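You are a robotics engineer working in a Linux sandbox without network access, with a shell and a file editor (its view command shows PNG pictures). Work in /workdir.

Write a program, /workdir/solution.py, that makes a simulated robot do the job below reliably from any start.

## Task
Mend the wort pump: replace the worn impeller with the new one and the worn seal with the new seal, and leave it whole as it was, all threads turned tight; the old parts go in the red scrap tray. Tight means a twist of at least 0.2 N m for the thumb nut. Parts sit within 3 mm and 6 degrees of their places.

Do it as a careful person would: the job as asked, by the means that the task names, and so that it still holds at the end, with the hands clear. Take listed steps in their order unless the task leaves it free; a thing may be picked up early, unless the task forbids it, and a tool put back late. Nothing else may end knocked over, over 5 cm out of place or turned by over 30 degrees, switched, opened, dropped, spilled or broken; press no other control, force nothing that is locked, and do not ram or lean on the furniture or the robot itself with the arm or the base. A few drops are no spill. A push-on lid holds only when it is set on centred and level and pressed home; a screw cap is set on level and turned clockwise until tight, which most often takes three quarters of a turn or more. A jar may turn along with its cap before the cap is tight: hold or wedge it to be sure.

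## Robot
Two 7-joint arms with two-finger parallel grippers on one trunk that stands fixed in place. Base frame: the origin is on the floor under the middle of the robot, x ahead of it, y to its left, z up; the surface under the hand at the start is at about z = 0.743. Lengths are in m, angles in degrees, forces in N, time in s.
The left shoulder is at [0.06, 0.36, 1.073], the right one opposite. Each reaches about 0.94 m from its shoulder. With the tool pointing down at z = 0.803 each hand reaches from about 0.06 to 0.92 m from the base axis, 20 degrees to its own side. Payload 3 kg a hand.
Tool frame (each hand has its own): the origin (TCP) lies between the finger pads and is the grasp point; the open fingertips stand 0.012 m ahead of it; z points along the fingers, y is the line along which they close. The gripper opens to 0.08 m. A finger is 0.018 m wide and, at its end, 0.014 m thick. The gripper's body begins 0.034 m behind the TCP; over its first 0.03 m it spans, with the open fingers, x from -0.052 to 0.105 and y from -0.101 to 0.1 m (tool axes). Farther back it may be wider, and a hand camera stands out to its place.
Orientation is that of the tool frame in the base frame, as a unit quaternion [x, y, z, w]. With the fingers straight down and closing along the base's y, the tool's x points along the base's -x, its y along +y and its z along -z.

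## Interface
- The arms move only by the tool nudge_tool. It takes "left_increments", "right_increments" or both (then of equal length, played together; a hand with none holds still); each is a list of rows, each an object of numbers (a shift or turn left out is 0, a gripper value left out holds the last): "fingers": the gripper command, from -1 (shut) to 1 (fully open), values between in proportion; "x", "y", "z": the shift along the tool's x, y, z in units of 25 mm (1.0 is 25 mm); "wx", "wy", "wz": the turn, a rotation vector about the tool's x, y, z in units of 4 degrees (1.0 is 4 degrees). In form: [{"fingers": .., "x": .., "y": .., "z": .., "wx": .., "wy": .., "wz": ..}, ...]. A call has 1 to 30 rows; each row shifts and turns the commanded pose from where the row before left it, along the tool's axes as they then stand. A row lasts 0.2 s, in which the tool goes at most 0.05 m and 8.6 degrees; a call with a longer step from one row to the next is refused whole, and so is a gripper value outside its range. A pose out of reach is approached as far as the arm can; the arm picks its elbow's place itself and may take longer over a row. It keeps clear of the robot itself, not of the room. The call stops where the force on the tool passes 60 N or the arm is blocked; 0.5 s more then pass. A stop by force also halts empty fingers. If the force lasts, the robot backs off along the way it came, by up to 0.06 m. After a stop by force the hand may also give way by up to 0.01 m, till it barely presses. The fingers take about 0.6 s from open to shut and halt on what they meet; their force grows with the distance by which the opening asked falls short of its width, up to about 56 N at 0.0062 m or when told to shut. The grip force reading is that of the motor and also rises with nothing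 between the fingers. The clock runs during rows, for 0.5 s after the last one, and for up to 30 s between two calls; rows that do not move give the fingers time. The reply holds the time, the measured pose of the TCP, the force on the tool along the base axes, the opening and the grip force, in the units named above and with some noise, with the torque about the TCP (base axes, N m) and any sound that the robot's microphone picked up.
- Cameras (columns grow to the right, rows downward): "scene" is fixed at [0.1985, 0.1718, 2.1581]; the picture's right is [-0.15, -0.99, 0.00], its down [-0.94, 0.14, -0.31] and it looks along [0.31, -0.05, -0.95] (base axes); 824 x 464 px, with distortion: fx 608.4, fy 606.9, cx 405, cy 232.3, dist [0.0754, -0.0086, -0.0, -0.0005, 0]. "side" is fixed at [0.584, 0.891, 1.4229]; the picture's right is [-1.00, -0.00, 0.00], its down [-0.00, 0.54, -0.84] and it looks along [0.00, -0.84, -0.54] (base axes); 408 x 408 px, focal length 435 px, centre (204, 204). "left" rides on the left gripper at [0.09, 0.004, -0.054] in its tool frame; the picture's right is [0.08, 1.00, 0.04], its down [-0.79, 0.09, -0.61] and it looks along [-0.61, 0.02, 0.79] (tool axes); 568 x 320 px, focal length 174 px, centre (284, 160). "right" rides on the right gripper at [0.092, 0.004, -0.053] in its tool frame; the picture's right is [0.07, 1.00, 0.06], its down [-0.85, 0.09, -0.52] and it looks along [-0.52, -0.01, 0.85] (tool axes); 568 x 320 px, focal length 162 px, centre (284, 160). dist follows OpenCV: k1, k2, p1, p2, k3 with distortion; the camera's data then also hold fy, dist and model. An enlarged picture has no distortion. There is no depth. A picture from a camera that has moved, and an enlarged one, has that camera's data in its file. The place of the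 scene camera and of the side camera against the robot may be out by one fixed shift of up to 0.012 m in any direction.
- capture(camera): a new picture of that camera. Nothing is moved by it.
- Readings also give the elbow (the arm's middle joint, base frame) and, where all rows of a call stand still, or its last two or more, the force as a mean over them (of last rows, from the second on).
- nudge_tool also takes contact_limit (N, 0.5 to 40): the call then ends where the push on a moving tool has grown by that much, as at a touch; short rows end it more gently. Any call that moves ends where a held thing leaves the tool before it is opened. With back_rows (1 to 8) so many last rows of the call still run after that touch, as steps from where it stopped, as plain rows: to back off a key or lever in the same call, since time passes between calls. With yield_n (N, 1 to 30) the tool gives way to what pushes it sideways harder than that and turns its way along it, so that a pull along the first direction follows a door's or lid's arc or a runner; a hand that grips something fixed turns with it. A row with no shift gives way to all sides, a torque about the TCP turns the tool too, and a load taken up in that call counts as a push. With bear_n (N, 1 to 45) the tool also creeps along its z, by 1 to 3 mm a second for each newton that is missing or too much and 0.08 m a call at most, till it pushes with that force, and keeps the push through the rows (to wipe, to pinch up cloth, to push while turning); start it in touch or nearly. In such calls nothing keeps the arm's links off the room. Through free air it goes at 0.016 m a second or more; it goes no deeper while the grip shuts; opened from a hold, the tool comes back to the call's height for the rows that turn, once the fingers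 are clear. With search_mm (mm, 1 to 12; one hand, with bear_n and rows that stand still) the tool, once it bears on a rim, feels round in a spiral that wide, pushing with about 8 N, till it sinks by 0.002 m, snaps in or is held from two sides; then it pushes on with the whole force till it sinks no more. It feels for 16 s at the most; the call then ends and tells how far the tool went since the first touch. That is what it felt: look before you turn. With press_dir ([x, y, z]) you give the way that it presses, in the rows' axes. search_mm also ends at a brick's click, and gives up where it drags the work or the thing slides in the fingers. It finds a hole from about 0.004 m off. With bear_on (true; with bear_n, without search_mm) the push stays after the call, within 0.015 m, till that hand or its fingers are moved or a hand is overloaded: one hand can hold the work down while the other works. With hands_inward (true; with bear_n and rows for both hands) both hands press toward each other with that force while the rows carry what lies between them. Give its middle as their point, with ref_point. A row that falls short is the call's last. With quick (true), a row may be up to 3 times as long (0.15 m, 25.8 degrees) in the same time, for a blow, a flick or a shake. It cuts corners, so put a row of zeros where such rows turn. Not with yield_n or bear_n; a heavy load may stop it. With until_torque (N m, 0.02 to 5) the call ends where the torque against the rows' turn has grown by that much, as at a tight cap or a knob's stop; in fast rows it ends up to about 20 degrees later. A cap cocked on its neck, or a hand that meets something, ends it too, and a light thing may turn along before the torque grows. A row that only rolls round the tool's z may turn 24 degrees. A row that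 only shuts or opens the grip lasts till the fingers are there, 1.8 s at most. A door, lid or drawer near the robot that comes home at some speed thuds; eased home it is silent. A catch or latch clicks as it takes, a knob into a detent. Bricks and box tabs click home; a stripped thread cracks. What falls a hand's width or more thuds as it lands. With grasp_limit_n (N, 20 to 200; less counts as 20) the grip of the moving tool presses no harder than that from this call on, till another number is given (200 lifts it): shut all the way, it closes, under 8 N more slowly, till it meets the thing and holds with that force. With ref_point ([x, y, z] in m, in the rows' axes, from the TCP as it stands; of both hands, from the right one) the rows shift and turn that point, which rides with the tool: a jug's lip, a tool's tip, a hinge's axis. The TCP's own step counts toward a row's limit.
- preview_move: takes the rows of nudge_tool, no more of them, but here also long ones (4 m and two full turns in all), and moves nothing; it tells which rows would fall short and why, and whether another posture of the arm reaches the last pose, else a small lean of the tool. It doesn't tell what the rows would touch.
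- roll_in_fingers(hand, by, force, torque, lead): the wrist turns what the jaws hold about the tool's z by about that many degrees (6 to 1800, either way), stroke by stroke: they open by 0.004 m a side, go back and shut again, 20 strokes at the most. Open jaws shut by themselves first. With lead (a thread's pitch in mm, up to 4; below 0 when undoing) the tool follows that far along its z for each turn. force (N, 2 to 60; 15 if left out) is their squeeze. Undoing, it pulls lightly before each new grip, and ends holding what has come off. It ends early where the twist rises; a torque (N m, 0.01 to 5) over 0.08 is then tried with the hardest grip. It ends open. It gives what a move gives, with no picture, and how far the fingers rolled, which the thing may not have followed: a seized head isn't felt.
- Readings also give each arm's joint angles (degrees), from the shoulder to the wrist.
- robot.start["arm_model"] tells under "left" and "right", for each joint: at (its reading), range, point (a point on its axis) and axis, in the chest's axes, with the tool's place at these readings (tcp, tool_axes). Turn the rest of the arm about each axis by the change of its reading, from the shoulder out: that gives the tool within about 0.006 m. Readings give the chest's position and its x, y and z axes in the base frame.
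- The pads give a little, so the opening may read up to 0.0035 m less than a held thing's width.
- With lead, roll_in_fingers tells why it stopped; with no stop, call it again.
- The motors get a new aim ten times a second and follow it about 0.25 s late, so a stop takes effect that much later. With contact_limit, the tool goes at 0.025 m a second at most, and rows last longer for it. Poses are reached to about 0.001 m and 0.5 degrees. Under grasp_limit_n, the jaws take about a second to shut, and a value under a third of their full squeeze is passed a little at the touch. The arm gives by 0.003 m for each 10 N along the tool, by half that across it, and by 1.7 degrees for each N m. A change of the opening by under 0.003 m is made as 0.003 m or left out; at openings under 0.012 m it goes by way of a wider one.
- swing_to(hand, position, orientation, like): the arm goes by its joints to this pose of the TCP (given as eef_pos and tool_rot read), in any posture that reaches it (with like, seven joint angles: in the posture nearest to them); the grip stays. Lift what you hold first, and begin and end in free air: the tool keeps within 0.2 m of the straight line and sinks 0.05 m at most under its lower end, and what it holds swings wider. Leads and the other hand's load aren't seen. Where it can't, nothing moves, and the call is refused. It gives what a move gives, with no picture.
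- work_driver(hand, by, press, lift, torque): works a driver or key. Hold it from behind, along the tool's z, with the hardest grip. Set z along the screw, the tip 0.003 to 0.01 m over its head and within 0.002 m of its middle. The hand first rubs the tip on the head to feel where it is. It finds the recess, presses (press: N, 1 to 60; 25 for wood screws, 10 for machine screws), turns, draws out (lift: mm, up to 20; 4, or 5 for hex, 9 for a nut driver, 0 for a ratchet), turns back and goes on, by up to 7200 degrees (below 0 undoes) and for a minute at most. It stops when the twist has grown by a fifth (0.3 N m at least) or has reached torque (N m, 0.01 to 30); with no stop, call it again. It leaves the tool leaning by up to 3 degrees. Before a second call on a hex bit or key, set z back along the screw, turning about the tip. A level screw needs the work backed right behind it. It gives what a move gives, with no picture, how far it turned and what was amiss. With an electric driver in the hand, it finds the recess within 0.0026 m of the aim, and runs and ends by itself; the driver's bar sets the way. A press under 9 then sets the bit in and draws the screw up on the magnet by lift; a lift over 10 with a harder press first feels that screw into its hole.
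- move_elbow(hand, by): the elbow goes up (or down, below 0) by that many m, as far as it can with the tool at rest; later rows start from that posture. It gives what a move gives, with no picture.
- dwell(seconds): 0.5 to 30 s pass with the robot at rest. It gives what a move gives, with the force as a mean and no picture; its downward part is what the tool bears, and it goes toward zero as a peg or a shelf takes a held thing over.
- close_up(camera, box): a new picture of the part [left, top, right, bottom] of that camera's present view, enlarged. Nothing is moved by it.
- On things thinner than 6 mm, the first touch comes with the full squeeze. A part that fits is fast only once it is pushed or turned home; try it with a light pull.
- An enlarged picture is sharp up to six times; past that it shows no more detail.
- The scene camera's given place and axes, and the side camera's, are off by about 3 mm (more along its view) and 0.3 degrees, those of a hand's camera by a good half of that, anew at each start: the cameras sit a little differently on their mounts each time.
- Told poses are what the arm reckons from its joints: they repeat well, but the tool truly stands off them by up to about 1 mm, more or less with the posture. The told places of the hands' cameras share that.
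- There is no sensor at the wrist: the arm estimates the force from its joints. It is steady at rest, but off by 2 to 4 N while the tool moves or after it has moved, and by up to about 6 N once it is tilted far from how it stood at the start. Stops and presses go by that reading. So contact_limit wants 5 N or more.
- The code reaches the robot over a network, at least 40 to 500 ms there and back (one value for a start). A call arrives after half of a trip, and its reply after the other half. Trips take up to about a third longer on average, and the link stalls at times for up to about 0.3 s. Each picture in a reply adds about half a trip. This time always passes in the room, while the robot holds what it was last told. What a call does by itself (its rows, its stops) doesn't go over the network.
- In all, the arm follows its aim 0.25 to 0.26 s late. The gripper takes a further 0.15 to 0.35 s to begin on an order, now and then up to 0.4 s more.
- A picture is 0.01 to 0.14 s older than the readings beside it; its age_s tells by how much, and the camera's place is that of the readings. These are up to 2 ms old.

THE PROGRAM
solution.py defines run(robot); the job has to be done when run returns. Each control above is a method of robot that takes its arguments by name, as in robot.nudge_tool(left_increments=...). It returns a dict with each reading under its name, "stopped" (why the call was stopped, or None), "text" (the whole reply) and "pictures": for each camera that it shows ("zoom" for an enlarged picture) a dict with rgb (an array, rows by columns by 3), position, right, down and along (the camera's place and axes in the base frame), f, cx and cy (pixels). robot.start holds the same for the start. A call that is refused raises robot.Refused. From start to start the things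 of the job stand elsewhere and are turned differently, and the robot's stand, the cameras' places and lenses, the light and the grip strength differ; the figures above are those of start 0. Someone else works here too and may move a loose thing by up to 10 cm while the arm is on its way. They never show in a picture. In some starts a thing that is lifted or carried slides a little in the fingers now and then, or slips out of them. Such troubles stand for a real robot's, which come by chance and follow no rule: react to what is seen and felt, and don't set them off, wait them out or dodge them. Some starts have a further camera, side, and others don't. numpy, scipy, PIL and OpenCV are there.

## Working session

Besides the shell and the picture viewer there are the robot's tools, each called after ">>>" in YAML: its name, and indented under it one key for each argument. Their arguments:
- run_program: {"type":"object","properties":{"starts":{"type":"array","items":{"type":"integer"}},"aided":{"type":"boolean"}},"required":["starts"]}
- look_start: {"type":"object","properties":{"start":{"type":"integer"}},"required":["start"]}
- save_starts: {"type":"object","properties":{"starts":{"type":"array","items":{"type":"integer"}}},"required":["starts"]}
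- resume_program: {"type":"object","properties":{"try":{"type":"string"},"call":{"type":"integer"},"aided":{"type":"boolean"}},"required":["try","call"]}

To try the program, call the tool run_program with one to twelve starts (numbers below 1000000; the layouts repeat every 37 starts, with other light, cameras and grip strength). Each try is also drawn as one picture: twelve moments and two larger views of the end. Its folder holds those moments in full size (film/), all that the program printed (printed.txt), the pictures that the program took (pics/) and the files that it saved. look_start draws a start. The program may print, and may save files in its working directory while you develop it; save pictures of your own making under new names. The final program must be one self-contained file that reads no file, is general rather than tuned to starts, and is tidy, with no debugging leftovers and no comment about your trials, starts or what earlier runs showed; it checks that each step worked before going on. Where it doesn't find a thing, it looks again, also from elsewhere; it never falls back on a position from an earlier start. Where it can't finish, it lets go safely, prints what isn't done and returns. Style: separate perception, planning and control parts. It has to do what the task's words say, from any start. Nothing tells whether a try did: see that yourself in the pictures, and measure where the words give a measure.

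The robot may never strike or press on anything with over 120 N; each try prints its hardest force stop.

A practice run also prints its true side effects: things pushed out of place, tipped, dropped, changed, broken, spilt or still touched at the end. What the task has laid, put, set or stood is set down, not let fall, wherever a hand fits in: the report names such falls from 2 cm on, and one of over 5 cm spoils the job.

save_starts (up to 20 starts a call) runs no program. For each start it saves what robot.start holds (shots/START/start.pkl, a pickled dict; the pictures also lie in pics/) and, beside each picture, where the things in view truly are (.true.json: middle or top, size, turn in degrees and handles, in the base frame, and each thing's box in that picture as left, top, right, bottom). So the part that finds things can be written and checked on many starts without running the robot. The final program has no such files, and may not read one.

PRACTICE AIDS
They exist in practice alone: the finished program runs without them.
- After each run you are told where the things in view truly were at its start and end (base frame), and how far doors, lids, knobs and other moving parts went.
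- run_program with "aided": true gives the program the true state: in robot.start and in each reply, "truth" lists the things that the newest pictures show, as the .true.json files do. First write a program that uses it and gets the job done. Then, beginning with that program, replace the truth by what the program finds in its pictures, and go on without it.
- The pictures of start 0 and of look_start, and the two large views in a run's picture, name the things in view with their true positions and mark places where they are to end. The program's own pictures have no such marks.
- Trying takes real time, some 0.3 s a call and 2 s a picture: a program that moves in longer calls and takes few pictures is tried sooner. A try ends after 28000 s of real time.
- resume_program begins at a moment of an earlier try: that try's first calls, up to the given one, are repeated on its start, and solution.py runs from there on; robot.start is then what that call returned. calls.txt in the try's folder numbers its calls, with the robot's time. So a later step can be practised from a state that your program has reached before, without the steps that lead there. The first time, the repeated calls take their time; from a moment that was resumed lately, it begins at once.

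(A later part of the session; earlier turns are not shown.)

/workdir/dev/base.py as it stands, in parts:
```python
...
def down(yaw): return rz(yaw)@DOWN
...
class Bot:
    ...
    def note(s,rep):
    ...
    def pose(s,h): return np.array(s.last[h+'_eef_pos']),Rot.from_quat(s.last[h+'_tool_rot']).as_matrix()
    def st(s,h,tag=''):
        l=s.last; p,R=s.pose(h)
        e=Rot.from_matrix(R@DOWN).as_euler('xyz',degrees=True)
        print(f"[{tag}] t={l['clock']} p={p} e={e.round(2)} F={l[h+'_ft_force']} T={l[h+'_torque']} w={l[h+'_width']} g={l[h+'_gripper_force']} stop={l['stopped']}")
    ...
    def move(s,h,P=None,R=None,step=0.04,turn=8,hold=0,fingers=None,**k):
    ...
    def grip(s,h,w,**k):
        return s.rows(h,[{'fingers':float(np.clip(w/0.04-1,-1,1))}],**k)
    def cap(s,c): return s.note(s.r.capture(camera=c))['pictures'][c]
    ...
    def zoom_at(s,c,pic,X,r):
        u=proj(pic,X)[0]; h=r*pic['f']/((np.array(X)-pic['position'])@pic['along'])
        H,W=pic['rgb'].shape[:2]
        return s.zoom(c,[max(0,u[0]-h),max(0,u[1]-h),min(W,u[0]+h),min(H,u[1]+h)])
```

```bash
cd /workdir; ls runs/003_start0 runs/003_start0/pics runs/003_start0/film; cat runs/003_start0/printed.txt | cut -c1-900; cat runs/003_start0/calls.txt | cut -c1-200
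```

```text
runs/003_start0:
calls.txt
film
film.png
pics
printed.txt
solution.py

runs/003_start0/film:
00_0s.png
01_0s.png
02_6s.png
03_6s.png
04_6s.png
05_12s.png
06_12s.png
07_18s.png
08_18s.png
09_18s.png
10_21s.png
11_21s.png

runs/003_start0/pics:
000_left.json
000_left.png
000_right.json
000_right.png
000_scene.json
000_scene.png
000_side.json
000_side.png
001_zoom.json
001_zoom.png
002_zoom.json
002_zoom.png
003_zoom.json
003_zoom.png
004_zoom.json
004_zoom.png
005_zoom.json
005_zoom.png
006_zoom.json
006_zoom.png
007_zoom.json
007_zoom.png
008_zoom.json
008_zoom.png
009_zoom.json
009_zoom.png
011_left.json
011_left.png
012_zoom.json
012_zoom.png
015_left.json
015_left.png
016_zoom.json
016_zoom.png
021_left.json
021_left.png
022_zoom.json
022_zoom.png
027_left.json
027_left.png
028_zoom.json
028_zoom.png
<class 'list'> [{'name': 'new impeller', 'centre': [0.571, 0.304, 0.766], 'size': [0.048, 0.048, 0.045], 'yaw': 157.0, 'tilt': 0, 'foot_top_z': [0.743, 0.789]}, {'name': 'new seal', 'centre': [0.792, 0.355, 0.761], 'size': [0.063, 0.063, 0.005], 'yaw': -165.0, 'tilt': 0, 'foot_top_z': [0.759, 0.764]}, {'name': 'pump cover', 'centre': [0.68, 0.163, 0.924], 'size': [0.14, 0.118, 0.07], 'yaw': -89.0, 'tilt': 0, 'foot_top_z': [0.889, 0.959]}, {'name': 'thumb nut', 'centre': [0.729, 0.147, 0.92], 'size': [0.029, 0.029, 0.043], 'yaw': 138.0, 'tilt': 0, 'foot_top_z': [0.898, 0.942]}, {'name': 'thumb nut', 'centre': [0.679, 0.223, 0.92], 'size': [0.029, 0.029, 0.043], 'yaw': -109.0, 'tilt': 0, 'foot_top_z': [0.899, 0.942]}, {'name': 'thumb nut', 'centre': [0.632, 0.145, 0.92], 'size': [0.029, 0.029, 0.043], 'yaw': 109.0, 'tilt': 0, 'foot_top_z': [0.898, 0.941]}, {'name': 'worn seal', 'centre': [
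{'position': array([0.1985, 0.1718, 2.1581]), 'right': array([-0.1492, -0.9888,  0.    ]), 'down': array([-0.9388,  0.1416, -0.3141]), 'along': array([ 0.3106, -0.0469, -0.9494]), 'f': 2178.8, 'cx': 252.1, 'cy': 824.6, 'age_s': 0.08, 'rgb': (460, 824, 3)} 0.5188610553741455
{'position': array([0.1985, 0.1718, 2.1581]), 'right': array([-0.1492, -0.9888,  0.    ]), 'down': array([-0.9388,  0.1416, -0.3141]), 'along': array([ 0.3106, -0.0469, -0.9494]), 'f': 3037.5, 'cx': 556.4, 'cy': 381.2, 'age_s': 0.093, 'rgb': (460, 824, 3)}
{'position': array([0.584 , 0.891 , 1.4229]), 'right': array([-1.    , -0.0047,  0.    ]), 'down': array([-0.0026,  0.5449, -0.8385]), 'along': array([ 0.004 , -0.8385, -0.5449]), 'f': 2016.2, 'cx': 412.6, 'cy': 118.2, 'age_s': 0.088, 'rgb': (408, 408, 3)}
clock: 4.2
left_eef_pos: [0.6793, 0.1638, 1.0048]
left_tool_rot: [0.0, 1.0, 0.0, 0.0]
left_ft_force: [-1.0, 0.9, 1.0]
left_torque: [-0.02, -0.18, -0.02]
left_width: 0.0802
left_gripper_force: 0.1
left_joint angles: [7.6, 21.3, 11.3, 100.0, -4.7, 59.1, 20.5]
left_elbow: [0.246, 0.3189, 1.338]
right_eef_pos: [0.5148, -0.1147, 1.1924]
right_tool_rot: [0.001, 1.0, 0.0, 0.0]
right_ft_force: [-0.9, -1.6, -0.9]
right_torque: [0.04, -0.01, -0.01]
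right_width: 0.0802
right_gripper_force: 0.0
right_joint angles: [22.8, -8.3, 5.1, 110.1, 0.8, 78.2, 27.8]
right_elbow: [0.09, -0.3391, 1.3981]
left joints allow a turn about the tool's z of: [260.0, -100.0]
chest position: [-0.0001, 0.0001, 1.073]
chest axes: [[1.0, 0.0, 0.0], [0.0, 1.0, 0.0], [0.0, 0.0, 1.0]] ['stopped', 'text', 'clock', 'left_eef_pos', 'left_tool_rot', 'left_ft_force', 'left_torque', 'left_width', 'left_gripper_force', 'left_joint angles', 'left_elbow', 'right_eef_pos', 'right_tool_rot', 'right_ft_force', 'right_torque', 'right_width', 'right_gripper_force', 'right_joint angles', 'right_elbow', "left joints allow a turn about the tool's z of", 'chest position', 'chest axes', 'truth', 'pictures'] [] 1.0590438842773438
{'position': array([0.5905, 0.168 , 1.0588]), 'right': array([-0.0845,  0.9955, -0.0425]), 'down': array([0.7863, 0.0928, 0.6108]), 'along': array([ 0.612 ,  0.0182, -0.7906]), 'f': 286.9, 'cx': 295.5, 'cy': 181.4, 'age_s': 0.077, 'rgb': (320, 568, 3)}
{'position': array([0.5901, 0.1675, 1.0589]), 'right': array([-0.0848,  0.9955, -0.0429]), 'down': array([0.7862, 0.0933, 0.6109]), 'along': array([ 0.6122,  0.0181, -0.7906]), 'f': 173.9, 'cx': 284.0, 'cy': 160.0, 'age_s': 0.09, 'rgb': (320, 568, 3)}
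[] t=6.3 p=[0.77   0.1626 1.0039] e=[0. 0. 0.] F=[-0.1, 1.5, 0.6] T=[-0.16, 0.08, 0.1] w=0.0802 g=0.1 stop=None
[] t=8.6 p=[0.5712 0.304  1.0158] e=[-0.11 -0.23  0.  ] F=[0.7, 0.8, 0.5] T=[0.03, 0.29, 0.17] w=0.0802 g=0.0 stop=None
[] t=10.8 p=[0.5708 0.3039 1.0155] e=[-2.60e-01 -2.00e-02 -6.01e+01] F=[0.7, 1.3, 0.9] T=[-0.07, 0.14, 0.11] w=0.0802 g=0.0 stop=None
[] t=12.3 p=[0.571  0.3049 0.826 ] e=[  0.08   0.31 -59.9 ] F=[-1.1, 1.8, 2.7] T=[-0.31, 0.01, 0.0] w=0.0802 g=0.1 stop=None
[] t=14.9 p=[0.5716 0.3039 1.0158] e=[  0.11  -0.2  -60.  ] F=[0.2, 0.0, 0.7] T=[0.04, 0.03, 0.1] w=0.0802 g=0.1 stop=None
[] t=16.7 p=[0.7918 0.3555 1.01  ] e=[-4.1e-01  3.0e-02 -6.0e+01] F=[-0.8, 0.9, 0.9] T=[-0.07, 0.02, 0.14] w=0.0802 g=0.2 stop=None
[] t=18.3 p=[0.7934 0.3548 0.8213] e=[  0.36   0.07 -60.  ] F=[-1.0, 0.5, 1.4] T=[0.09, -0.07, 0.17] w=0.0802 g=0.0 stop=None
[] t=19.3 p=[0.793  0.355  0.8209] e=[  0.36   0.07 -60.  ] F=[-0.7, 1.2, 1.3] T=[0.04, -0.07, 0.09] w=0.0802 g=0.1 stop=None
[] t=20.1 p=[0.793  0.355  0.8209] e=[  0.36   0.07 -60.  ] F=[-0.7, 1.1, 1.3] T=[0.05, -0.07, 0.09] w=0.0802 g=0.1 stop=None
[] t=20.9 p=[0.793  0.355  0.8208] e=[  0.36   0.07 -60.  ] F=[-0.7, 1.1, 1.2] T=[0.05, -0.07, 0.09] w=0.0802 g=0.1 stop=None
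{'stopped': None, 'text': 'left hand would fall short: row 2, 3 (row 2: joint 7 at its end (1 is at the shoulder); short by 0.0 m and 61.0 degrees; another posture of the arm reaches the last pose)', 'left hand would fall short': 'row 2, 3 (row 2: joint 7 at its end (1 is at the shoulder); short by 0.0 m and 61.0 degrees; another posture of the arm reaches the last pose)', 'truth': [{'name': 'new impeller', 'centre': [0.571, 0.304, 0.766], 'size': [0.048, 0.048, 0.045], 'yaw': 157.0, 'tilt': 0, 'foot_top_z': [0.743, 0.789]}, {'name': 'new seal', 'centre': [0.792, 0.355, 0.761], 'size': [0.063, 0.063, 0.005], 'yaw': -165.0, 'tilt': 0, 'foot_top_z': [0.759, 0.764]}, {'name': 'pump cover', 'centre': [0.68, 0.163, 0.924], 'size': [0.14, 0.118, 0.07], 'yaw': -89.0, 'tilt': 0, 'foot_top_z': [0.889, 0.959]}, {'name': 'thumb nut', 'centre': [0.729, 0.147, 0.92], 'size': [0.029, 0.029, 0.043], 'y
1 0.1 s close_up
2 0.2 s close_up
3 0.3 s close_up
4 0.4 s close_up
5 0.5 s close_up
6 0.6 s close_up
7 0.8 s close_up
8 0.9 s close_up
9 1.0 s close_up
10 4.2 s nudge_tool
11 4.2 s capture
12 4.4 s close_up
13 6.3 s nudge_tool
14 6.4 s capture
15 6.5 s close_up
16 8.6 s nudge_tool
17 10.8 s nudge_tool
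18 12.3 s nudge_tool
19 12.4 s capture
20 12.5 s close_up
21 14.9 s nudge_tool
22 16.7 s nudge_tool
23 18.3 s nudge_tool
24 18.4 s capture
25 18.5 s close_up
26 19.3 s nudge_tool
27 20.1 s nudge_tool
28 20.9 s nudge_tool
29 21.0 s preview_move
```

View /workdir/runs/003_start0/film.png

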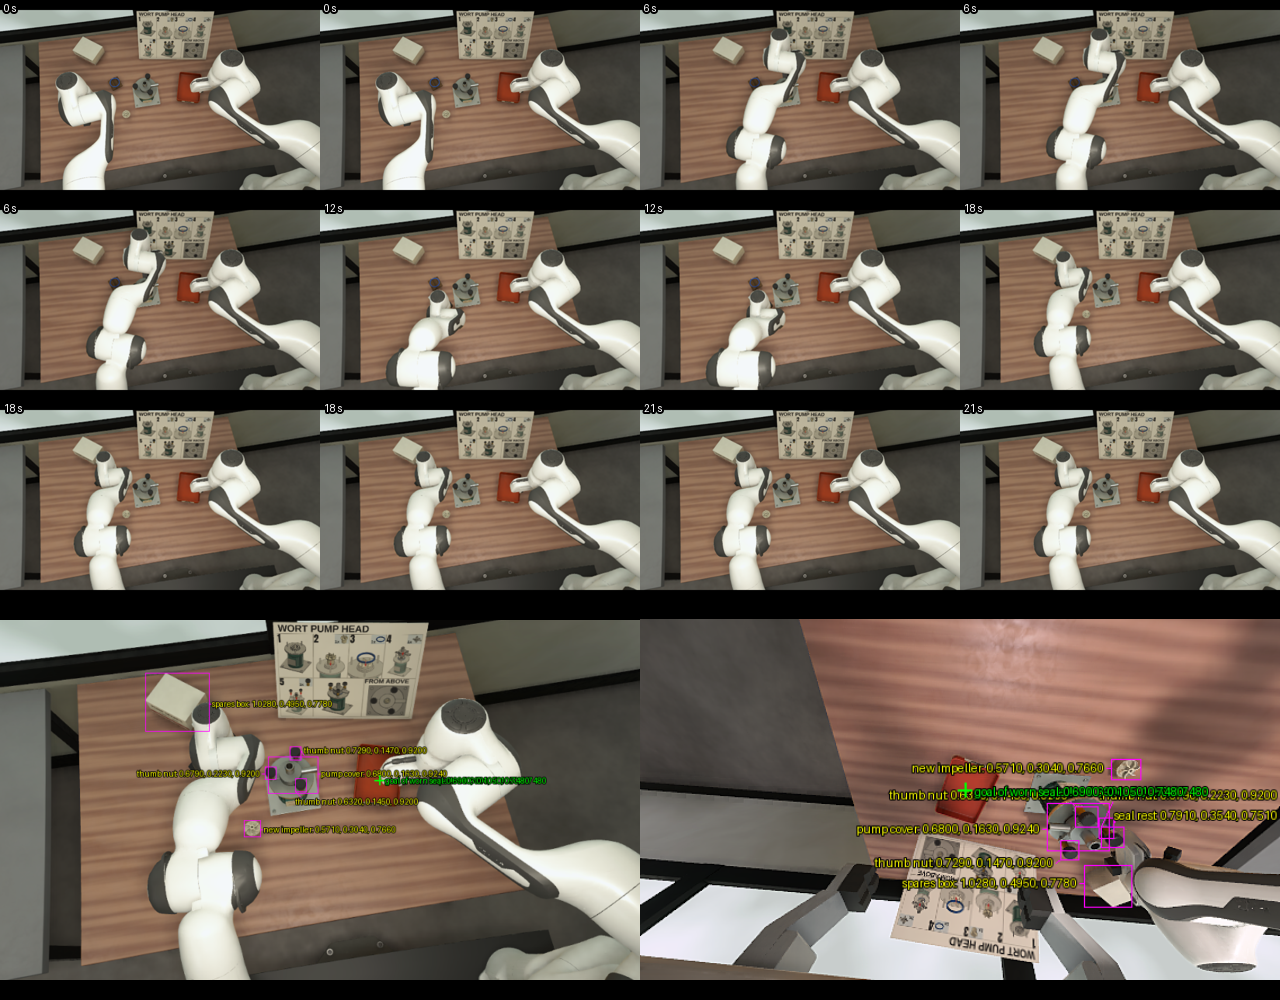

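```bash
cd /workdir; cat > dev/tile.py <<'E'
import sys,cv2,numpy as np,os
# tile.py out cols width files...
out,cols,w=sys.argv[1],int(sys.argv[2]),int(sys.argv[3])
ims=[]
for f in sys.argv[4:]:
    im=cv2.imread(f); im=cv2.resize(im,(w,int(im.shape[0]*w/im.shape[1])),interpolation=cv2.INTER_AREA if w<im.shape[1] else cv2.INTER_CUBIC)
    cv2.putText(im,os.path.basename(f)[:-4],(3,14),0,0.5,(0,255,255),1); ims.append(im)
rows=[]
for i in range(0,len(ims),cols):
    r=ims[i:i+cols]; h=max(x.shape[0] for x in r)
    r=[np.pad(x,((0,h-x.shape[0]),(0,0),(0,0))) for x in r]+[np.zeros((h,w,3),np.uint8)]*(cols-len(r))
    rows.append(np.hstack(r))
cv2.imwrite(out,np.vstack(rows))
E
p=runs/003_start0/pics; python3 dev/tile.py view/a.png 2 824 $p/00{2,3,4,5,6}_zoom.png;  python3 dev/tile.py view/b.png 3 650 $p/00{7,8,9}_zoom.png $p/011_left.png $p/012_zoom.png $p/016_zoom.png $p/021_left.png $p/022_zoom.png $p/028_zoom.png
```

```text
(no output)
```

View /workdir/view/a.png

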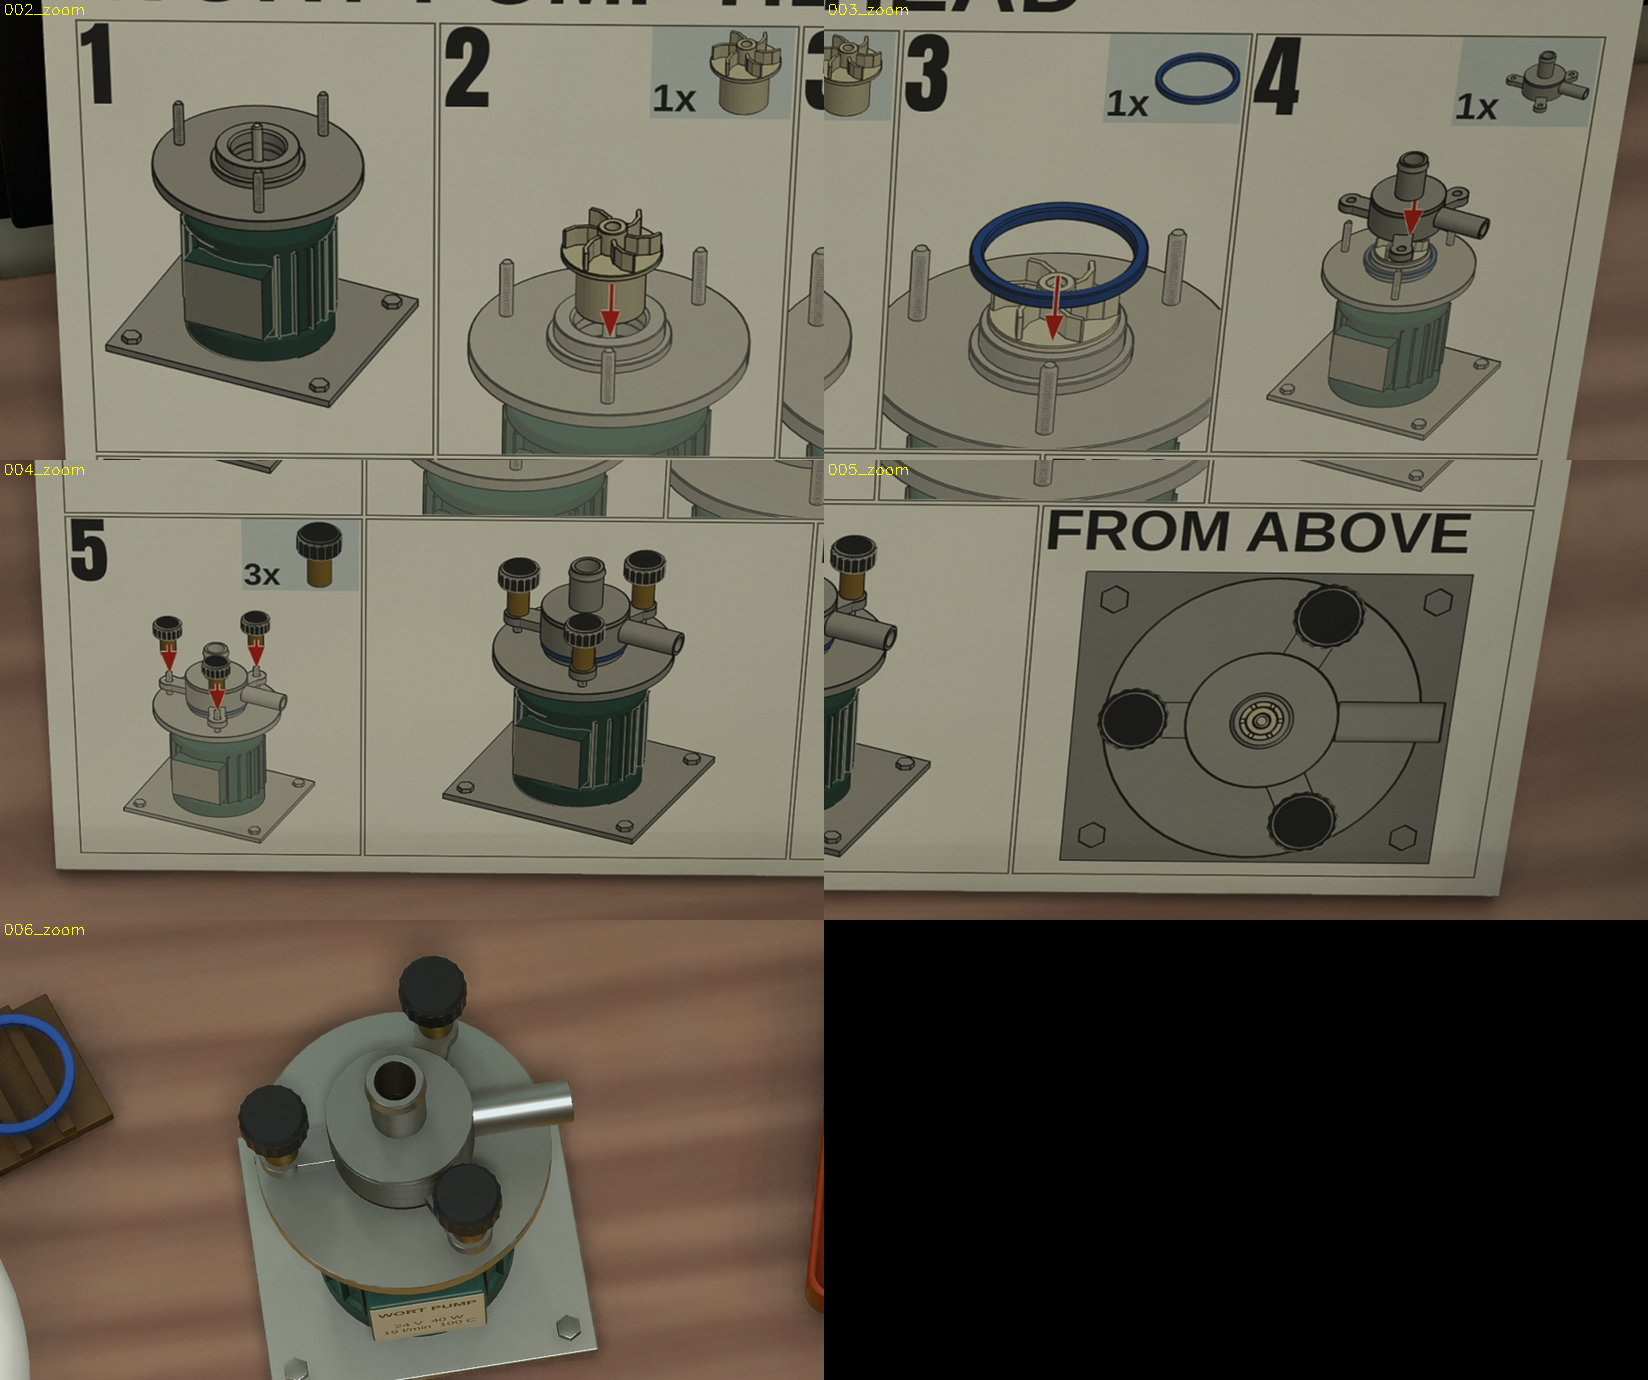

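View /workdir/view/b.png

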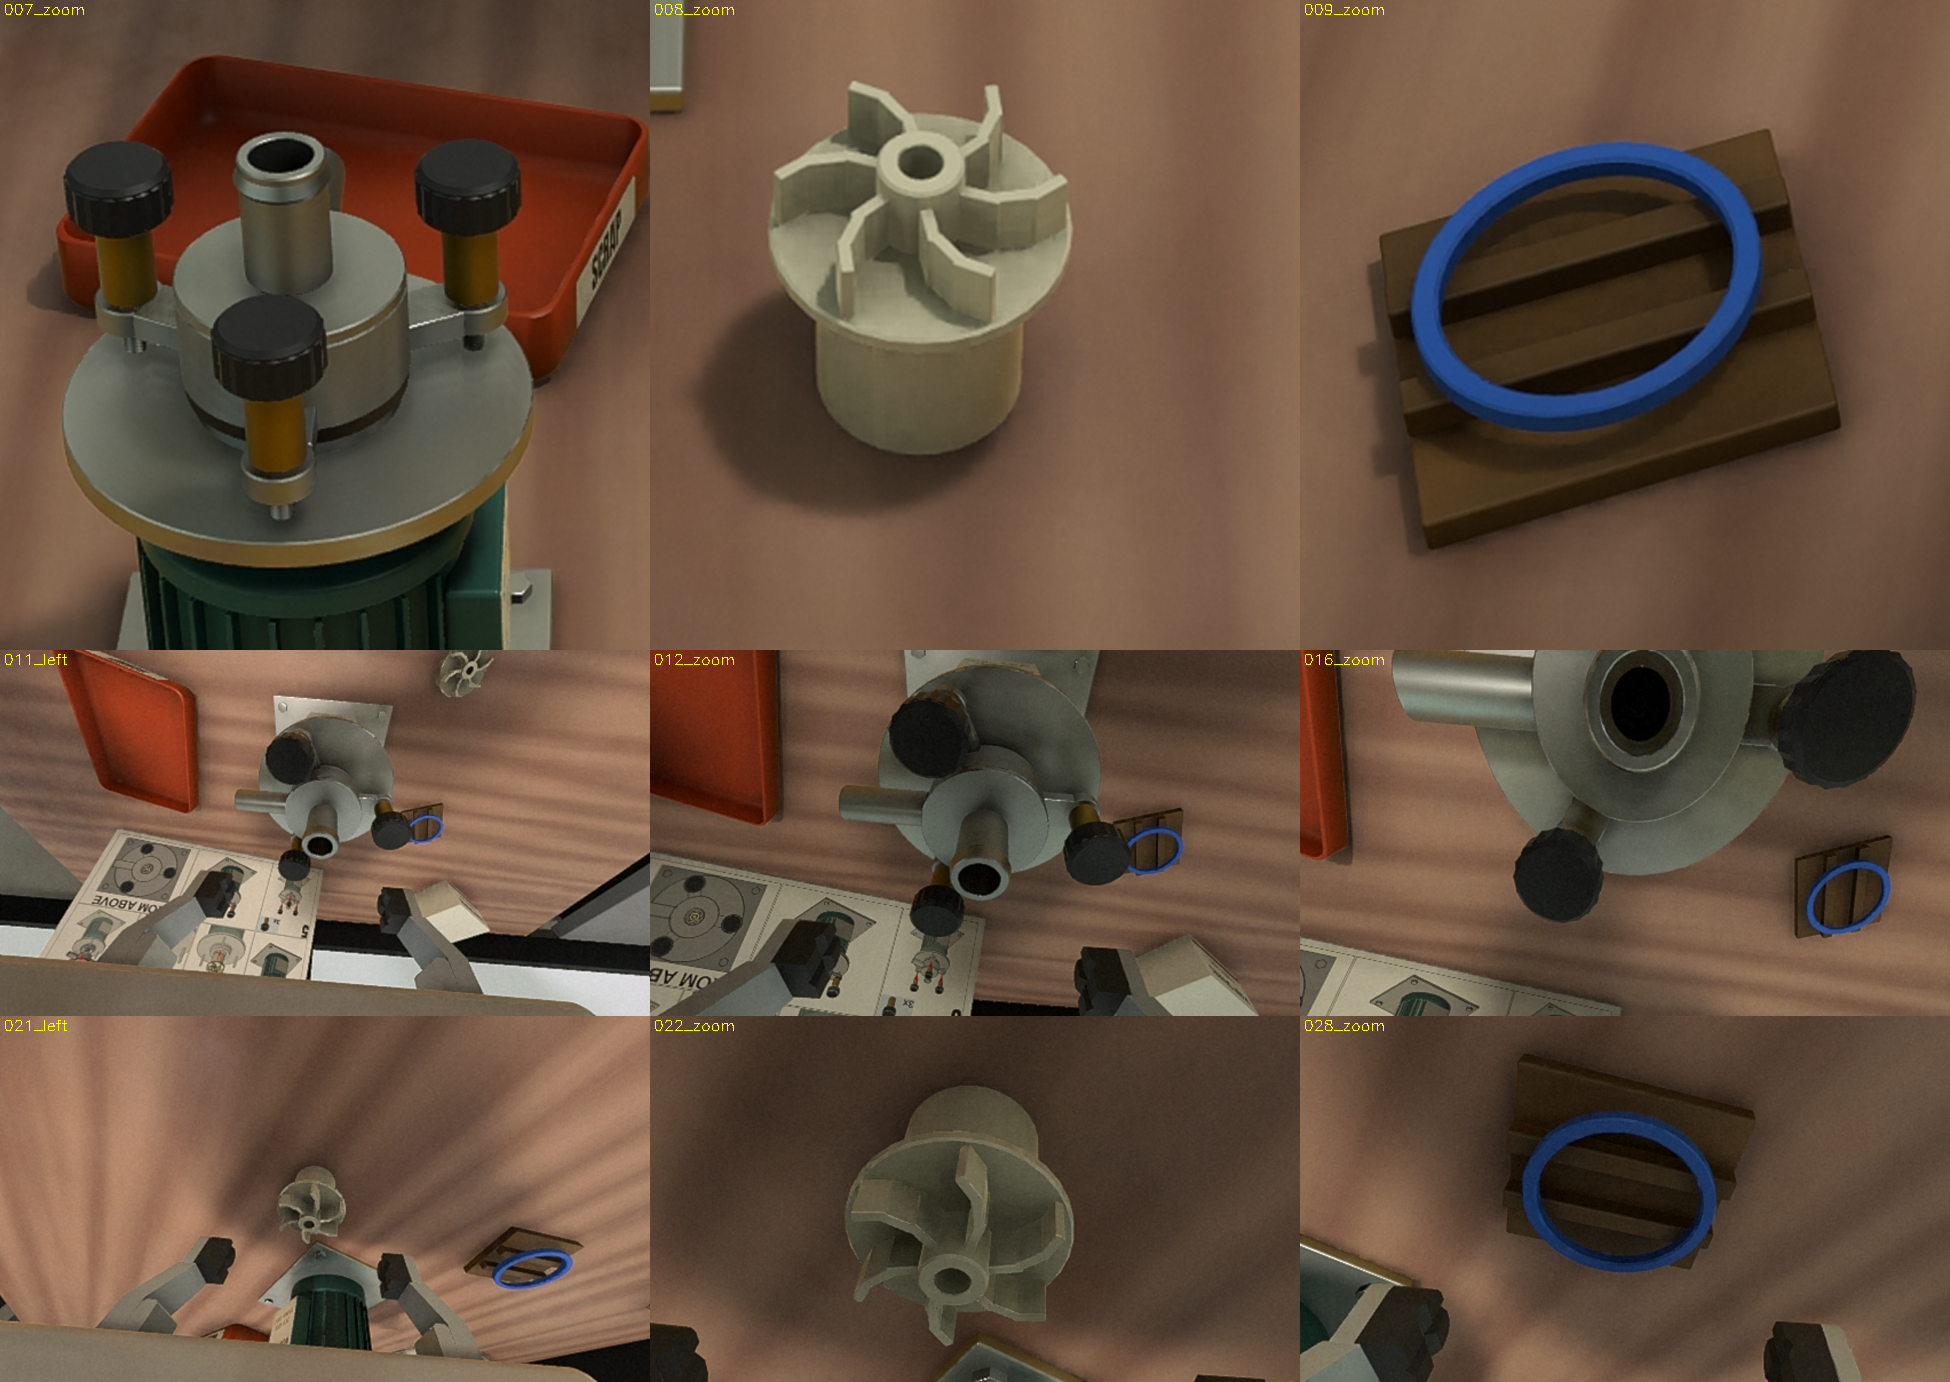

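```bash
cd /workdir; cat > dev/e2.py <<'E'
def short(rep):
    return [l for l in rep['text'].split('\n') if not l.startswith(('right_','chest','left_','clock'))]
def run(robot):
    b=Bot(robot)
    P=robot.start['pictures']
    nuts=[np.array(t['centre']) for t in b.T['thumb nut']]
    X=np.array([0.55,0.40,1.05])
    for yaw in (0,-90,-180,90):
        b.move('left',X,down(yaw/2)); b.move('left',X,down(yaw),fingers=0.0); b.st('left')
        b.zoom_at('side',P['side'],X+[0,0,0.08],0.17)
        if yaw==-90: b.zoom_at('side',P['side'],X+[0,0,0.01],0.06)
        b.move('left',X,down(yaw/2))
    n=nuts[1]
    b.move('left',n+[0,0,0.1],down(0))
    b.move('left',n+[0,0,0.1],down(-90),fingers=0.1); b.st('left')
    b.move('left',n+[0,0,0.05],down(-90)); b.st('left')
    b.move('left',n+[0,0,0.019],down(-90),contact_limit=10); b.st('left')
    b.zoom_at('side',P['side'],n,0.08)
    for i in range(6):
        r=b.note(robot.roll_in_fingers(hand='left',by=-360,force=30,lead=-1.0)); b.st('left','roll'); print(short(r))
        b.zoom_at('side',P['side'],n,0.08); print(b.T['thumb nut'])
        if b.last['left_gripper_force']>5: break
E
cat dev/base.py dev/e2.py > solution.py
```

```text
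(no output)
```

>>> run_program:
  starts: [0]
  aided: true

```text
start 0: the program ran to its end; ended at 227 s after 34 calls; force stops 0; side effects: pump nut is still touched; picture: runs/004_start0/film.png
truly, at the start (base frame, m): new impeller middle [0.571, 0.304, 0.766], turned 157.0 degrees; new seal middle [0.792, 0.355, 0.761], turned -165.0 degrees; pump cover middle [0.68, 0.163, 0.924], turned -89.0 degrees; thumb nut middle [0.729, 0.147, 0.92], turned 138.0 degrees; thumb nut middle [0.679, 0.223, 0.92], turned -109.0 degrees; thumb nut middle [0.632, 0.145, 0.92], turned 109.0 degrees; worn seal middle [0.68, 0.169, 0.887], turned -89.0 degrees; scrap tray top [0.69, -0.105, 0.748], turned -106.0 degrees
truly, at the end (base frame, m): new impeller middle [0.571, 0.304, 0.766], turned 157.0 degrees; new seal middle [0.792, 0.355, 0.761], turned -165.0 degrees; pump cover middle [0.68, 0.162, 0.924], turned -89.0 degrees; thumb nut middle [0.729, 0.147, 0.92], turned 138.0 degrees; thumb nut middle [0.679, 0.223, 0.932], turned -106.0 degrees; thumb nut middle [0.632, 0.145, 0.92], turned 109.0 degrees; worn seal middle [0.68, 0.169, 0.887], turned -89.0 degrees; scrap tray top [0.69, -0.105, 0.748], turned -106.0 degrees; seal rest middle [0.791, 0.354, 0.751], turned -69.0 degrees; red scrap tray middle [0.69, -0.105, 0.76], turned -106.0 degrees; leaflet middle [1.006, -0.051, 0.882], turned -99.0 degrees
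41]}]
[roll] t=125.9 p=[0.6787 0.2231 0.9436] e=[-8.900e-01  8.000e-02  9.016e+01] F=[-0.4, -1.1, -0.6] T=[0.01, 0.05, 0.17] w=0.0422 g=0.0 stop=None
['fingers rolled: -360.0', 'strokes: 3']
[{'name': 'thumb nut', 'centre': [0.729, 0.147, 0.92], 'size': [0.029, 0.029, 0.043], 'yaw': 138.0, 'tilt': 0, 'foot_top_z': [0.898, 0.942]}, {'name': 'thumb nut', 'centre': [0.679, 0.223, 0.923], 'size': [0.029, 0.029, 0.043], 'yaw': -109.0, 'tilt': 0, 'foot_top_z': [0.902, 0.945]}, {'name': 'thumb nut', 'centre': [0.632, 0.145, 0.92], 'size': [0.029, 0.029, 0.043], 'yaw': 109.0, 'tilt': 0, 'foot_top_z': [0.898, 0.941]}]
[roll] t=160.5 p=[0.6789 0.2217 0.9449] e=[ 0.65 -0.   90.49] F=[-0.4, 1.9, 0.8] T=[-0.18, -0.03, 0.1] w=0.0422 g=0.1 stop=None
['fingers rolled: -360.0', 'strokes: 3']
[{'name': 'thumb nut', 'centre': [0.729, 0.147, 0.92], 'size': [0.029, 0.029, 0.043], 'yaw': 138.0, 'tilt': 0, 'foot_top_z': [0.898, 0.942]}, {'name': 'thumb nut', 'centre': [0.679, 0.223, 0.924], 'size': [0.029, 0.029, 0.043], 'yaw': -108.0, 'tilt': 0, 'foot_top_z': [0.903, 0.946]}, {'name': 'thumb nut', 'centre': [0.632, 0.145, 0.92], 'size': [0.029, 0.029, 0.043], 'yaw': 109.0, 'tilt': 0, 'foot_top_z': [0.898, 0.941]}]
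[roll] t=194.8 p=[0.6788 0.2221 0.9465] e=[-0.89  0.41 90.81] F=[-0.2, 1.3, 0.2] T=[-0.05, 0.17, 0.18] w=0.0418 g=0.0 stop=None
['fingers rolled: -360.0', 'strokes: 3']
[{'name': 'thumb nut', 'centre': [0.729, 0.147, 0.92], 'size': [0.029, 0.029, 0.043], 'yaw': 138.0, 'tilt': 0, 'foot_top_z': [0.898, 0.942]}, {'name': 'thumb nut', 'centre': [0.679, 0.223, 0.925], 'size': [0.029, 0.029, 0.043], 'yaw': -107.0, 'tilt': 0, 'foot_top_z': [0.904, 0.947]}, {'name': 'thumb nut', 'centre': [0.632, 0.145, 0.92], 'size': [0.029, 0.029, 0.043], 'yaw': 109.0, 'tilt': 0, 'foot_top_z': [0.898, 0.941]}]
[roll] t=227.2 p=[0.6786 0.2224 0.9525] e=[ 0.    0.   90.89] F=[-0.9, 1.2, 1.0] T=[-0.08, -0.09, 0.22] w=0.027 g=26.5 stop=it has come off its thread and is still held
['fingers rolled: -360.0', 'strokes: 3', 'stopped: it has come off its thread and is still held']
[{'name': 'thumb nut', 'centre': [0.729, 0.147, 0.92], 'size': [0.029, 0.029, 0.043], 'yaw': 138.0, 'tilt': 0, 'foot_top_z': [0.898, 0.942]}, {'name': 'thumb nut', 'centre': [0.679, 0.223, 0.932], 'size': [0.029, 0.029, 0.043], 'yaw': -106.0, 'tilt': 2, 'foot_top_z': [0.909, 0.954]}, {'name': 'thumb nut', 'centre': [0.632, 0.145, 0.92], 'size': [0.029, 0.029, 0.043], 'yaw': 109.0, 'tilt': 0, 'foot_top_z': [0.898, 0.941]}]
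```

```bash
cd /workdir; r=runs/004_start0; grep -v "^\[{" $r/printed.txt | cut -c1-200; ls $r/pics/*zoom.png; python3 dev/tile.py view/a.png 4 480 $r/pics/*zoom.png
```

```text
[] t=2.4 p=[0.5497 0.4012 1.0491] e=[0.   0.11 0.  ] F=[0.4, 0.4, 1.5] T=[0.12, 0.12, 0.25] w=0.0399 g=0.0 stop=None
[] t=6.8 p=[0.55   0.3992 1.0499] e=[  0.32   0.   -90.  ] F=[-0.1, 2.4, 0.5] T=[-0.05, -0.03, 0.14] w=0.0399 g=0.1 stop=None
[] t=13.7 p=[0.55   0.4001 1.05  ] e=[-1.1e-01  2.3e-01  1.8e+02] F=[0.2, 0.8, 0.6] T=[-0.05, -0.06, 0.1] w=0.0399 g=0.1 stop=None
[] t=22.6 p=[0.5498 0.4002 1.05  ] e=[ 0.    0.   89.84] F=[-0.2, 0.4, -0.2] T=[0.0, 0.2, 0.16] w=0.0399 g=0.0 stop=None
[] t=29.4 p=[0.6792 0.2233 1.0203] e=[  0.65  -0.16 -89.6 ] F=[-1.1, 0.9, 1.4] T=[-0.08, -0.04, 0.1] w=0.0441 g=0.0 stop=None
[] t=30.4 p=[0.6782 0.223  0.9706] e=[-8.e-02 -8.e-02 -9.e+01] F=[1.0, 1.1, 1.7] T=[0.0, 0.13, -0.06] w=0.0441 g=0.1 stop=None
[] t=32.3 p=[0.6794 0.2228 0.9386] e=[-8.e-02 -8.e-02 -9.e+01] F=[0.7, 0.7, 2.7] T=[-0.04, 0.11, 0.15] w=0.0441 g=0.0 stop=None
[roll] t=58.1 p=[0.6789 0.2221 0.9401] e=[-2.400e-01  8.000e-02  8.968e+01] F=[-1.0, 1.6, 0.1] T=[-0.06, 0.03, 0.17] w=0.0422 g=0.0 stop=None
['fingers rolled: -360.0', 'strokes: 3']
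[roll] t=92.0 p=[0.6791 0.2226 0.9422] e=[ 0.49 -0.16 90.16] F=[0.3, 1.1, 1.1] T=[0.01, 0.16, 0.1] w=0.0422 g=0.1 stop=None
['fingers rolled: -360.0', 'strokes: 3']
[roll] t=125.9 p=[0.6787 0.2231 0.9436] e=[-8.900e-01  8.000e-02  9.016e+01] F=[-0.4, -1.1, -0.6] T=[0.01, 0.05, 0.17] w=0.0422 g=0.0 stop=None
['fingers rolled: -360.0', 'strokes: 3']
[roll] t=160.5 p=[0.6789 0.2217 0.9449] e=[ 0.65 -0.   90.49] F=[-0.4, 1.9, 0.8] T=[-0.18, -0.03, 0.1] w=0.0422 g=0.1 stop=None
['fingers rolled: -360.0', 'strokes: 3']
[roll] t=194.8 p=[0.6788 0.2221 0.9465] e=[-0.89  0.41 90.81] F=[-0.2, 1.3, 0.2] T=[-0.05, 0.17, 0.18] w=0.0418 g=0.0 stop=None
['fingers rolled: -360.0', 'strokes: 3']
[roll] t=227.2 p=[0.6786 0.2224 0.9525] e=[ 0.    0.   90.89] F=[-0.9, 1.2, 1.0] T=[-0.08, -0.09, 0.22] w=0.027 g=26.5 stop=it has come off its thread and is still held
['fingers rolled: -360.0', 'strokes: 3', 'stopped: it has come off its thread and is still held']
runs/004_start0/pics/003_zoom.png
runs/004_start0/pics/008_zoom.png
runs/004_start0/pics/009_zoom.png
runs/004_start0/pics/014_zoom.png
runs/004_start0/pics/020_zoom.png
runs/004_start0/pics/027_zoom.png
runs/004_start0/pics/030_zoom.png
runs/004_start0/pics/033_zoom.png
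runs/004_start0/pics/036_zoom.png
runs/004_start0/pics/039_zoom.png
runs/004_start0/pics/042_zoom.png
runs/004_start0/pics/045_zoom.png
```

View /workdir/view/a.png

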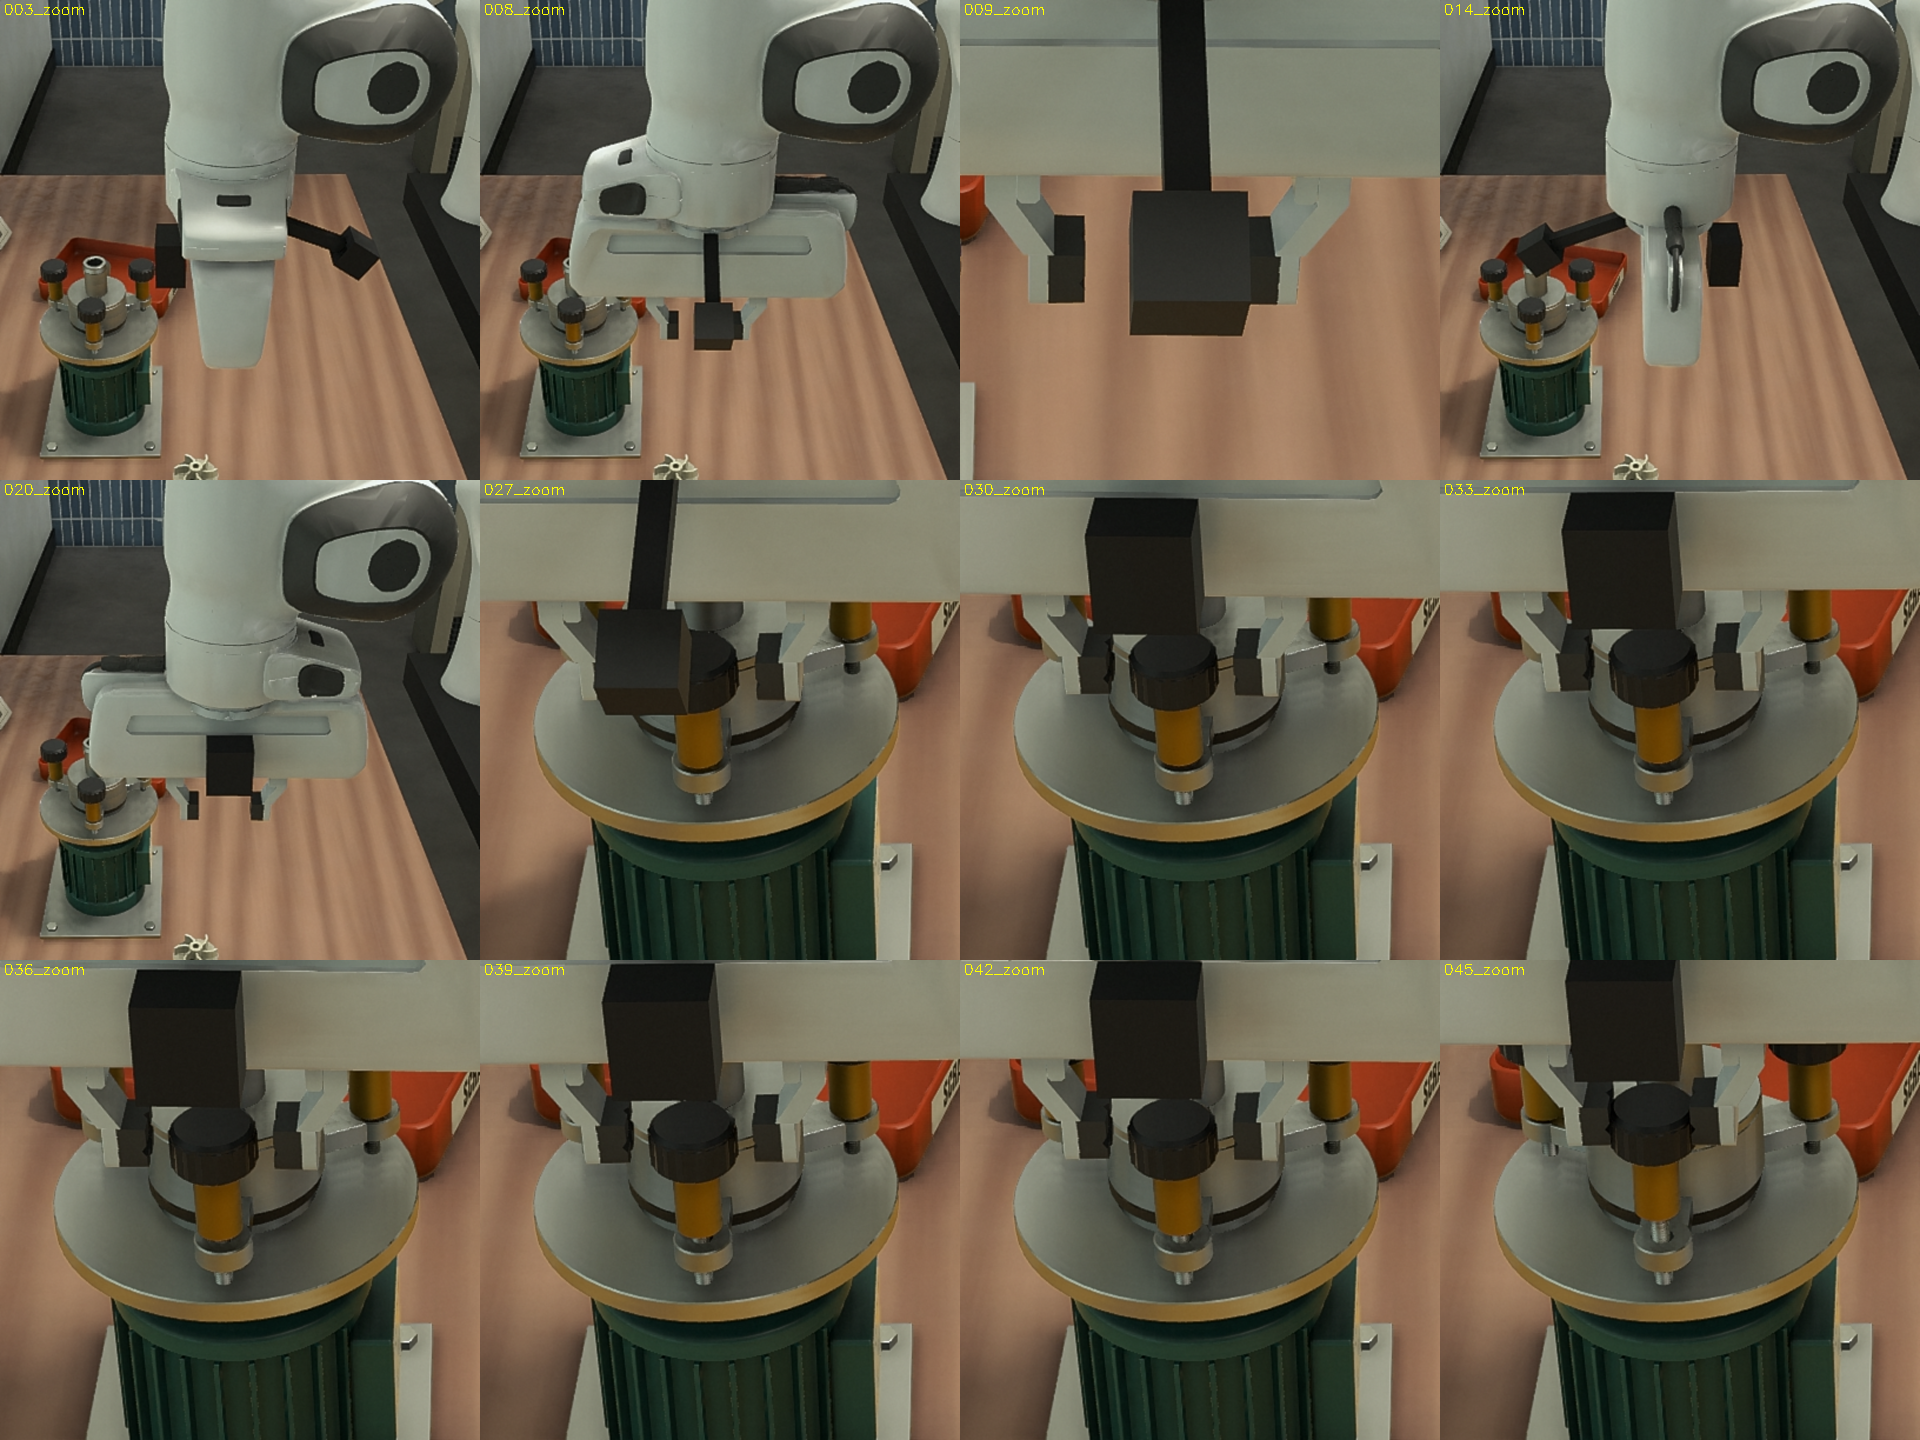

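```bash
cd /workdir; cat >> dev/base.py <<'E'
def short(rep):
    return [l for l in rep['text'].split('\n') if not l.startswith(('right_','chest','left_','clock','left joints','right joints'))]
def fw(w): return float(np.clip(w/0.04-1,-1,1))
def tr(b,name):
    for t in b.T[name]: print('     ',name,t['centre'],t['size'],t['yaw'],t['tilt'],t['foot_top_z'])
np.set_printoptions(suppress=True,precision=4)
E
cat > dev/e3.py <<'E'
def run(robot):
    b=Bot(robot); t0=time.time()
    P=robot.start['pictures']
    nuts=[np.array(t['centre']) for t in b.T['thumb nut']]
    H='left'
    park=[np.array([0.47,0.10]),np.array([0.47,0.18]),np.array([0.47,0.26])]
    for j,n in enumerate(nuts):
        R=down(-180)
        b.move(H,n+[0,0,0.12],down(-90))
        X=n+[0,0,0.05]
        b.move(H,X,R,fingers=fw(0.042)); b.st(H)
        for i in range(4):
            print('err',(b.pose(H)[0]-X)*1000); b.move(H,X,R)
        print('err',(b.pose(H)[0]-X)*1000)
        if j==0:
            for i in range(6):
                b.rows(H,[{'x':0.008}]); print('step',(b.pose(H)[0]-X)*1000)
            for i in range(6):
                b.rows(H,[{'x':-0.008}]); print('step',(b.pose(H)[0]-X)*1000)
        X=n+[0,0,0.018]
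        b.move(H,X,R,contact_limit=10); b.st(H); print(b.last['left_joint angles'])
        for i in range(10):
            r=b.rows(H,[{'fingers':-1}]+[{'wz':-22.5/4,'z':-0.001*22.5/360/0.025}]*12,grasp_limit_n=40); b.st(H,'turned'); print(short(r),b.last['left_joint angles'])
            if i>=5:
                p0=b.pose(H)[0]
                r=b.rows(H,[{'z':-0.001/0.025}]*4+[{'x':0}]*2,contact_limit=8); b.st(H,'pull'); print(short(r))
                if not r['stopped'] and b.pose(H)[0][2]-p0[2]>0.003: break
                b.move(H,p0)
            r=b.rows(H,[{'fingers':fw(0.038)}]+[{'wz':22.5/4}]*12); b.st(H,'back'); print(short(r))
        print('real',time.time()-t0)
        b.zoom_at('side',P['side'],n,0.06); tr(b,'thumb nut')
        b.move(H,b.pose(H)[0]+[0,0,0.03],step=0.005,contact_limit=10); b.st(H,'lift')
        b.move(H,b.pose(H)[0]+[0,0,0.06])
        b.move(H,None,down(0))
        p=b.cap(H); b.zoom_at(H,p,b.pose(H)[0]-[0,0,0.02],0.04); tr(b,'thumb nut'); b.st(H)
        b.move(H,[*park[j],1.03],down(0))
        b.move(H,[*park[j],0.80],down(0)); b.st(H)
        r=b.move(H,[*park[j],0.77],down(0),step=0.002,contact_limit=6); b.st(H,'down'); print(short(r))
        b.rows(H,[{'x':0}]*2); b.st(H,'still')
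        b.grip(H,0.05); b.st(H,'open')
        b.move(H,[*park[j],0.85],down(0)); b.cap(H); tr(b,'thumb nut')
        b.move(H,[*park[j],1.05],down(0))
    print('real',time.time()-t0)
E
cat dev/base.py dev/e3.py > solution.py
```

```text
(no output)
```

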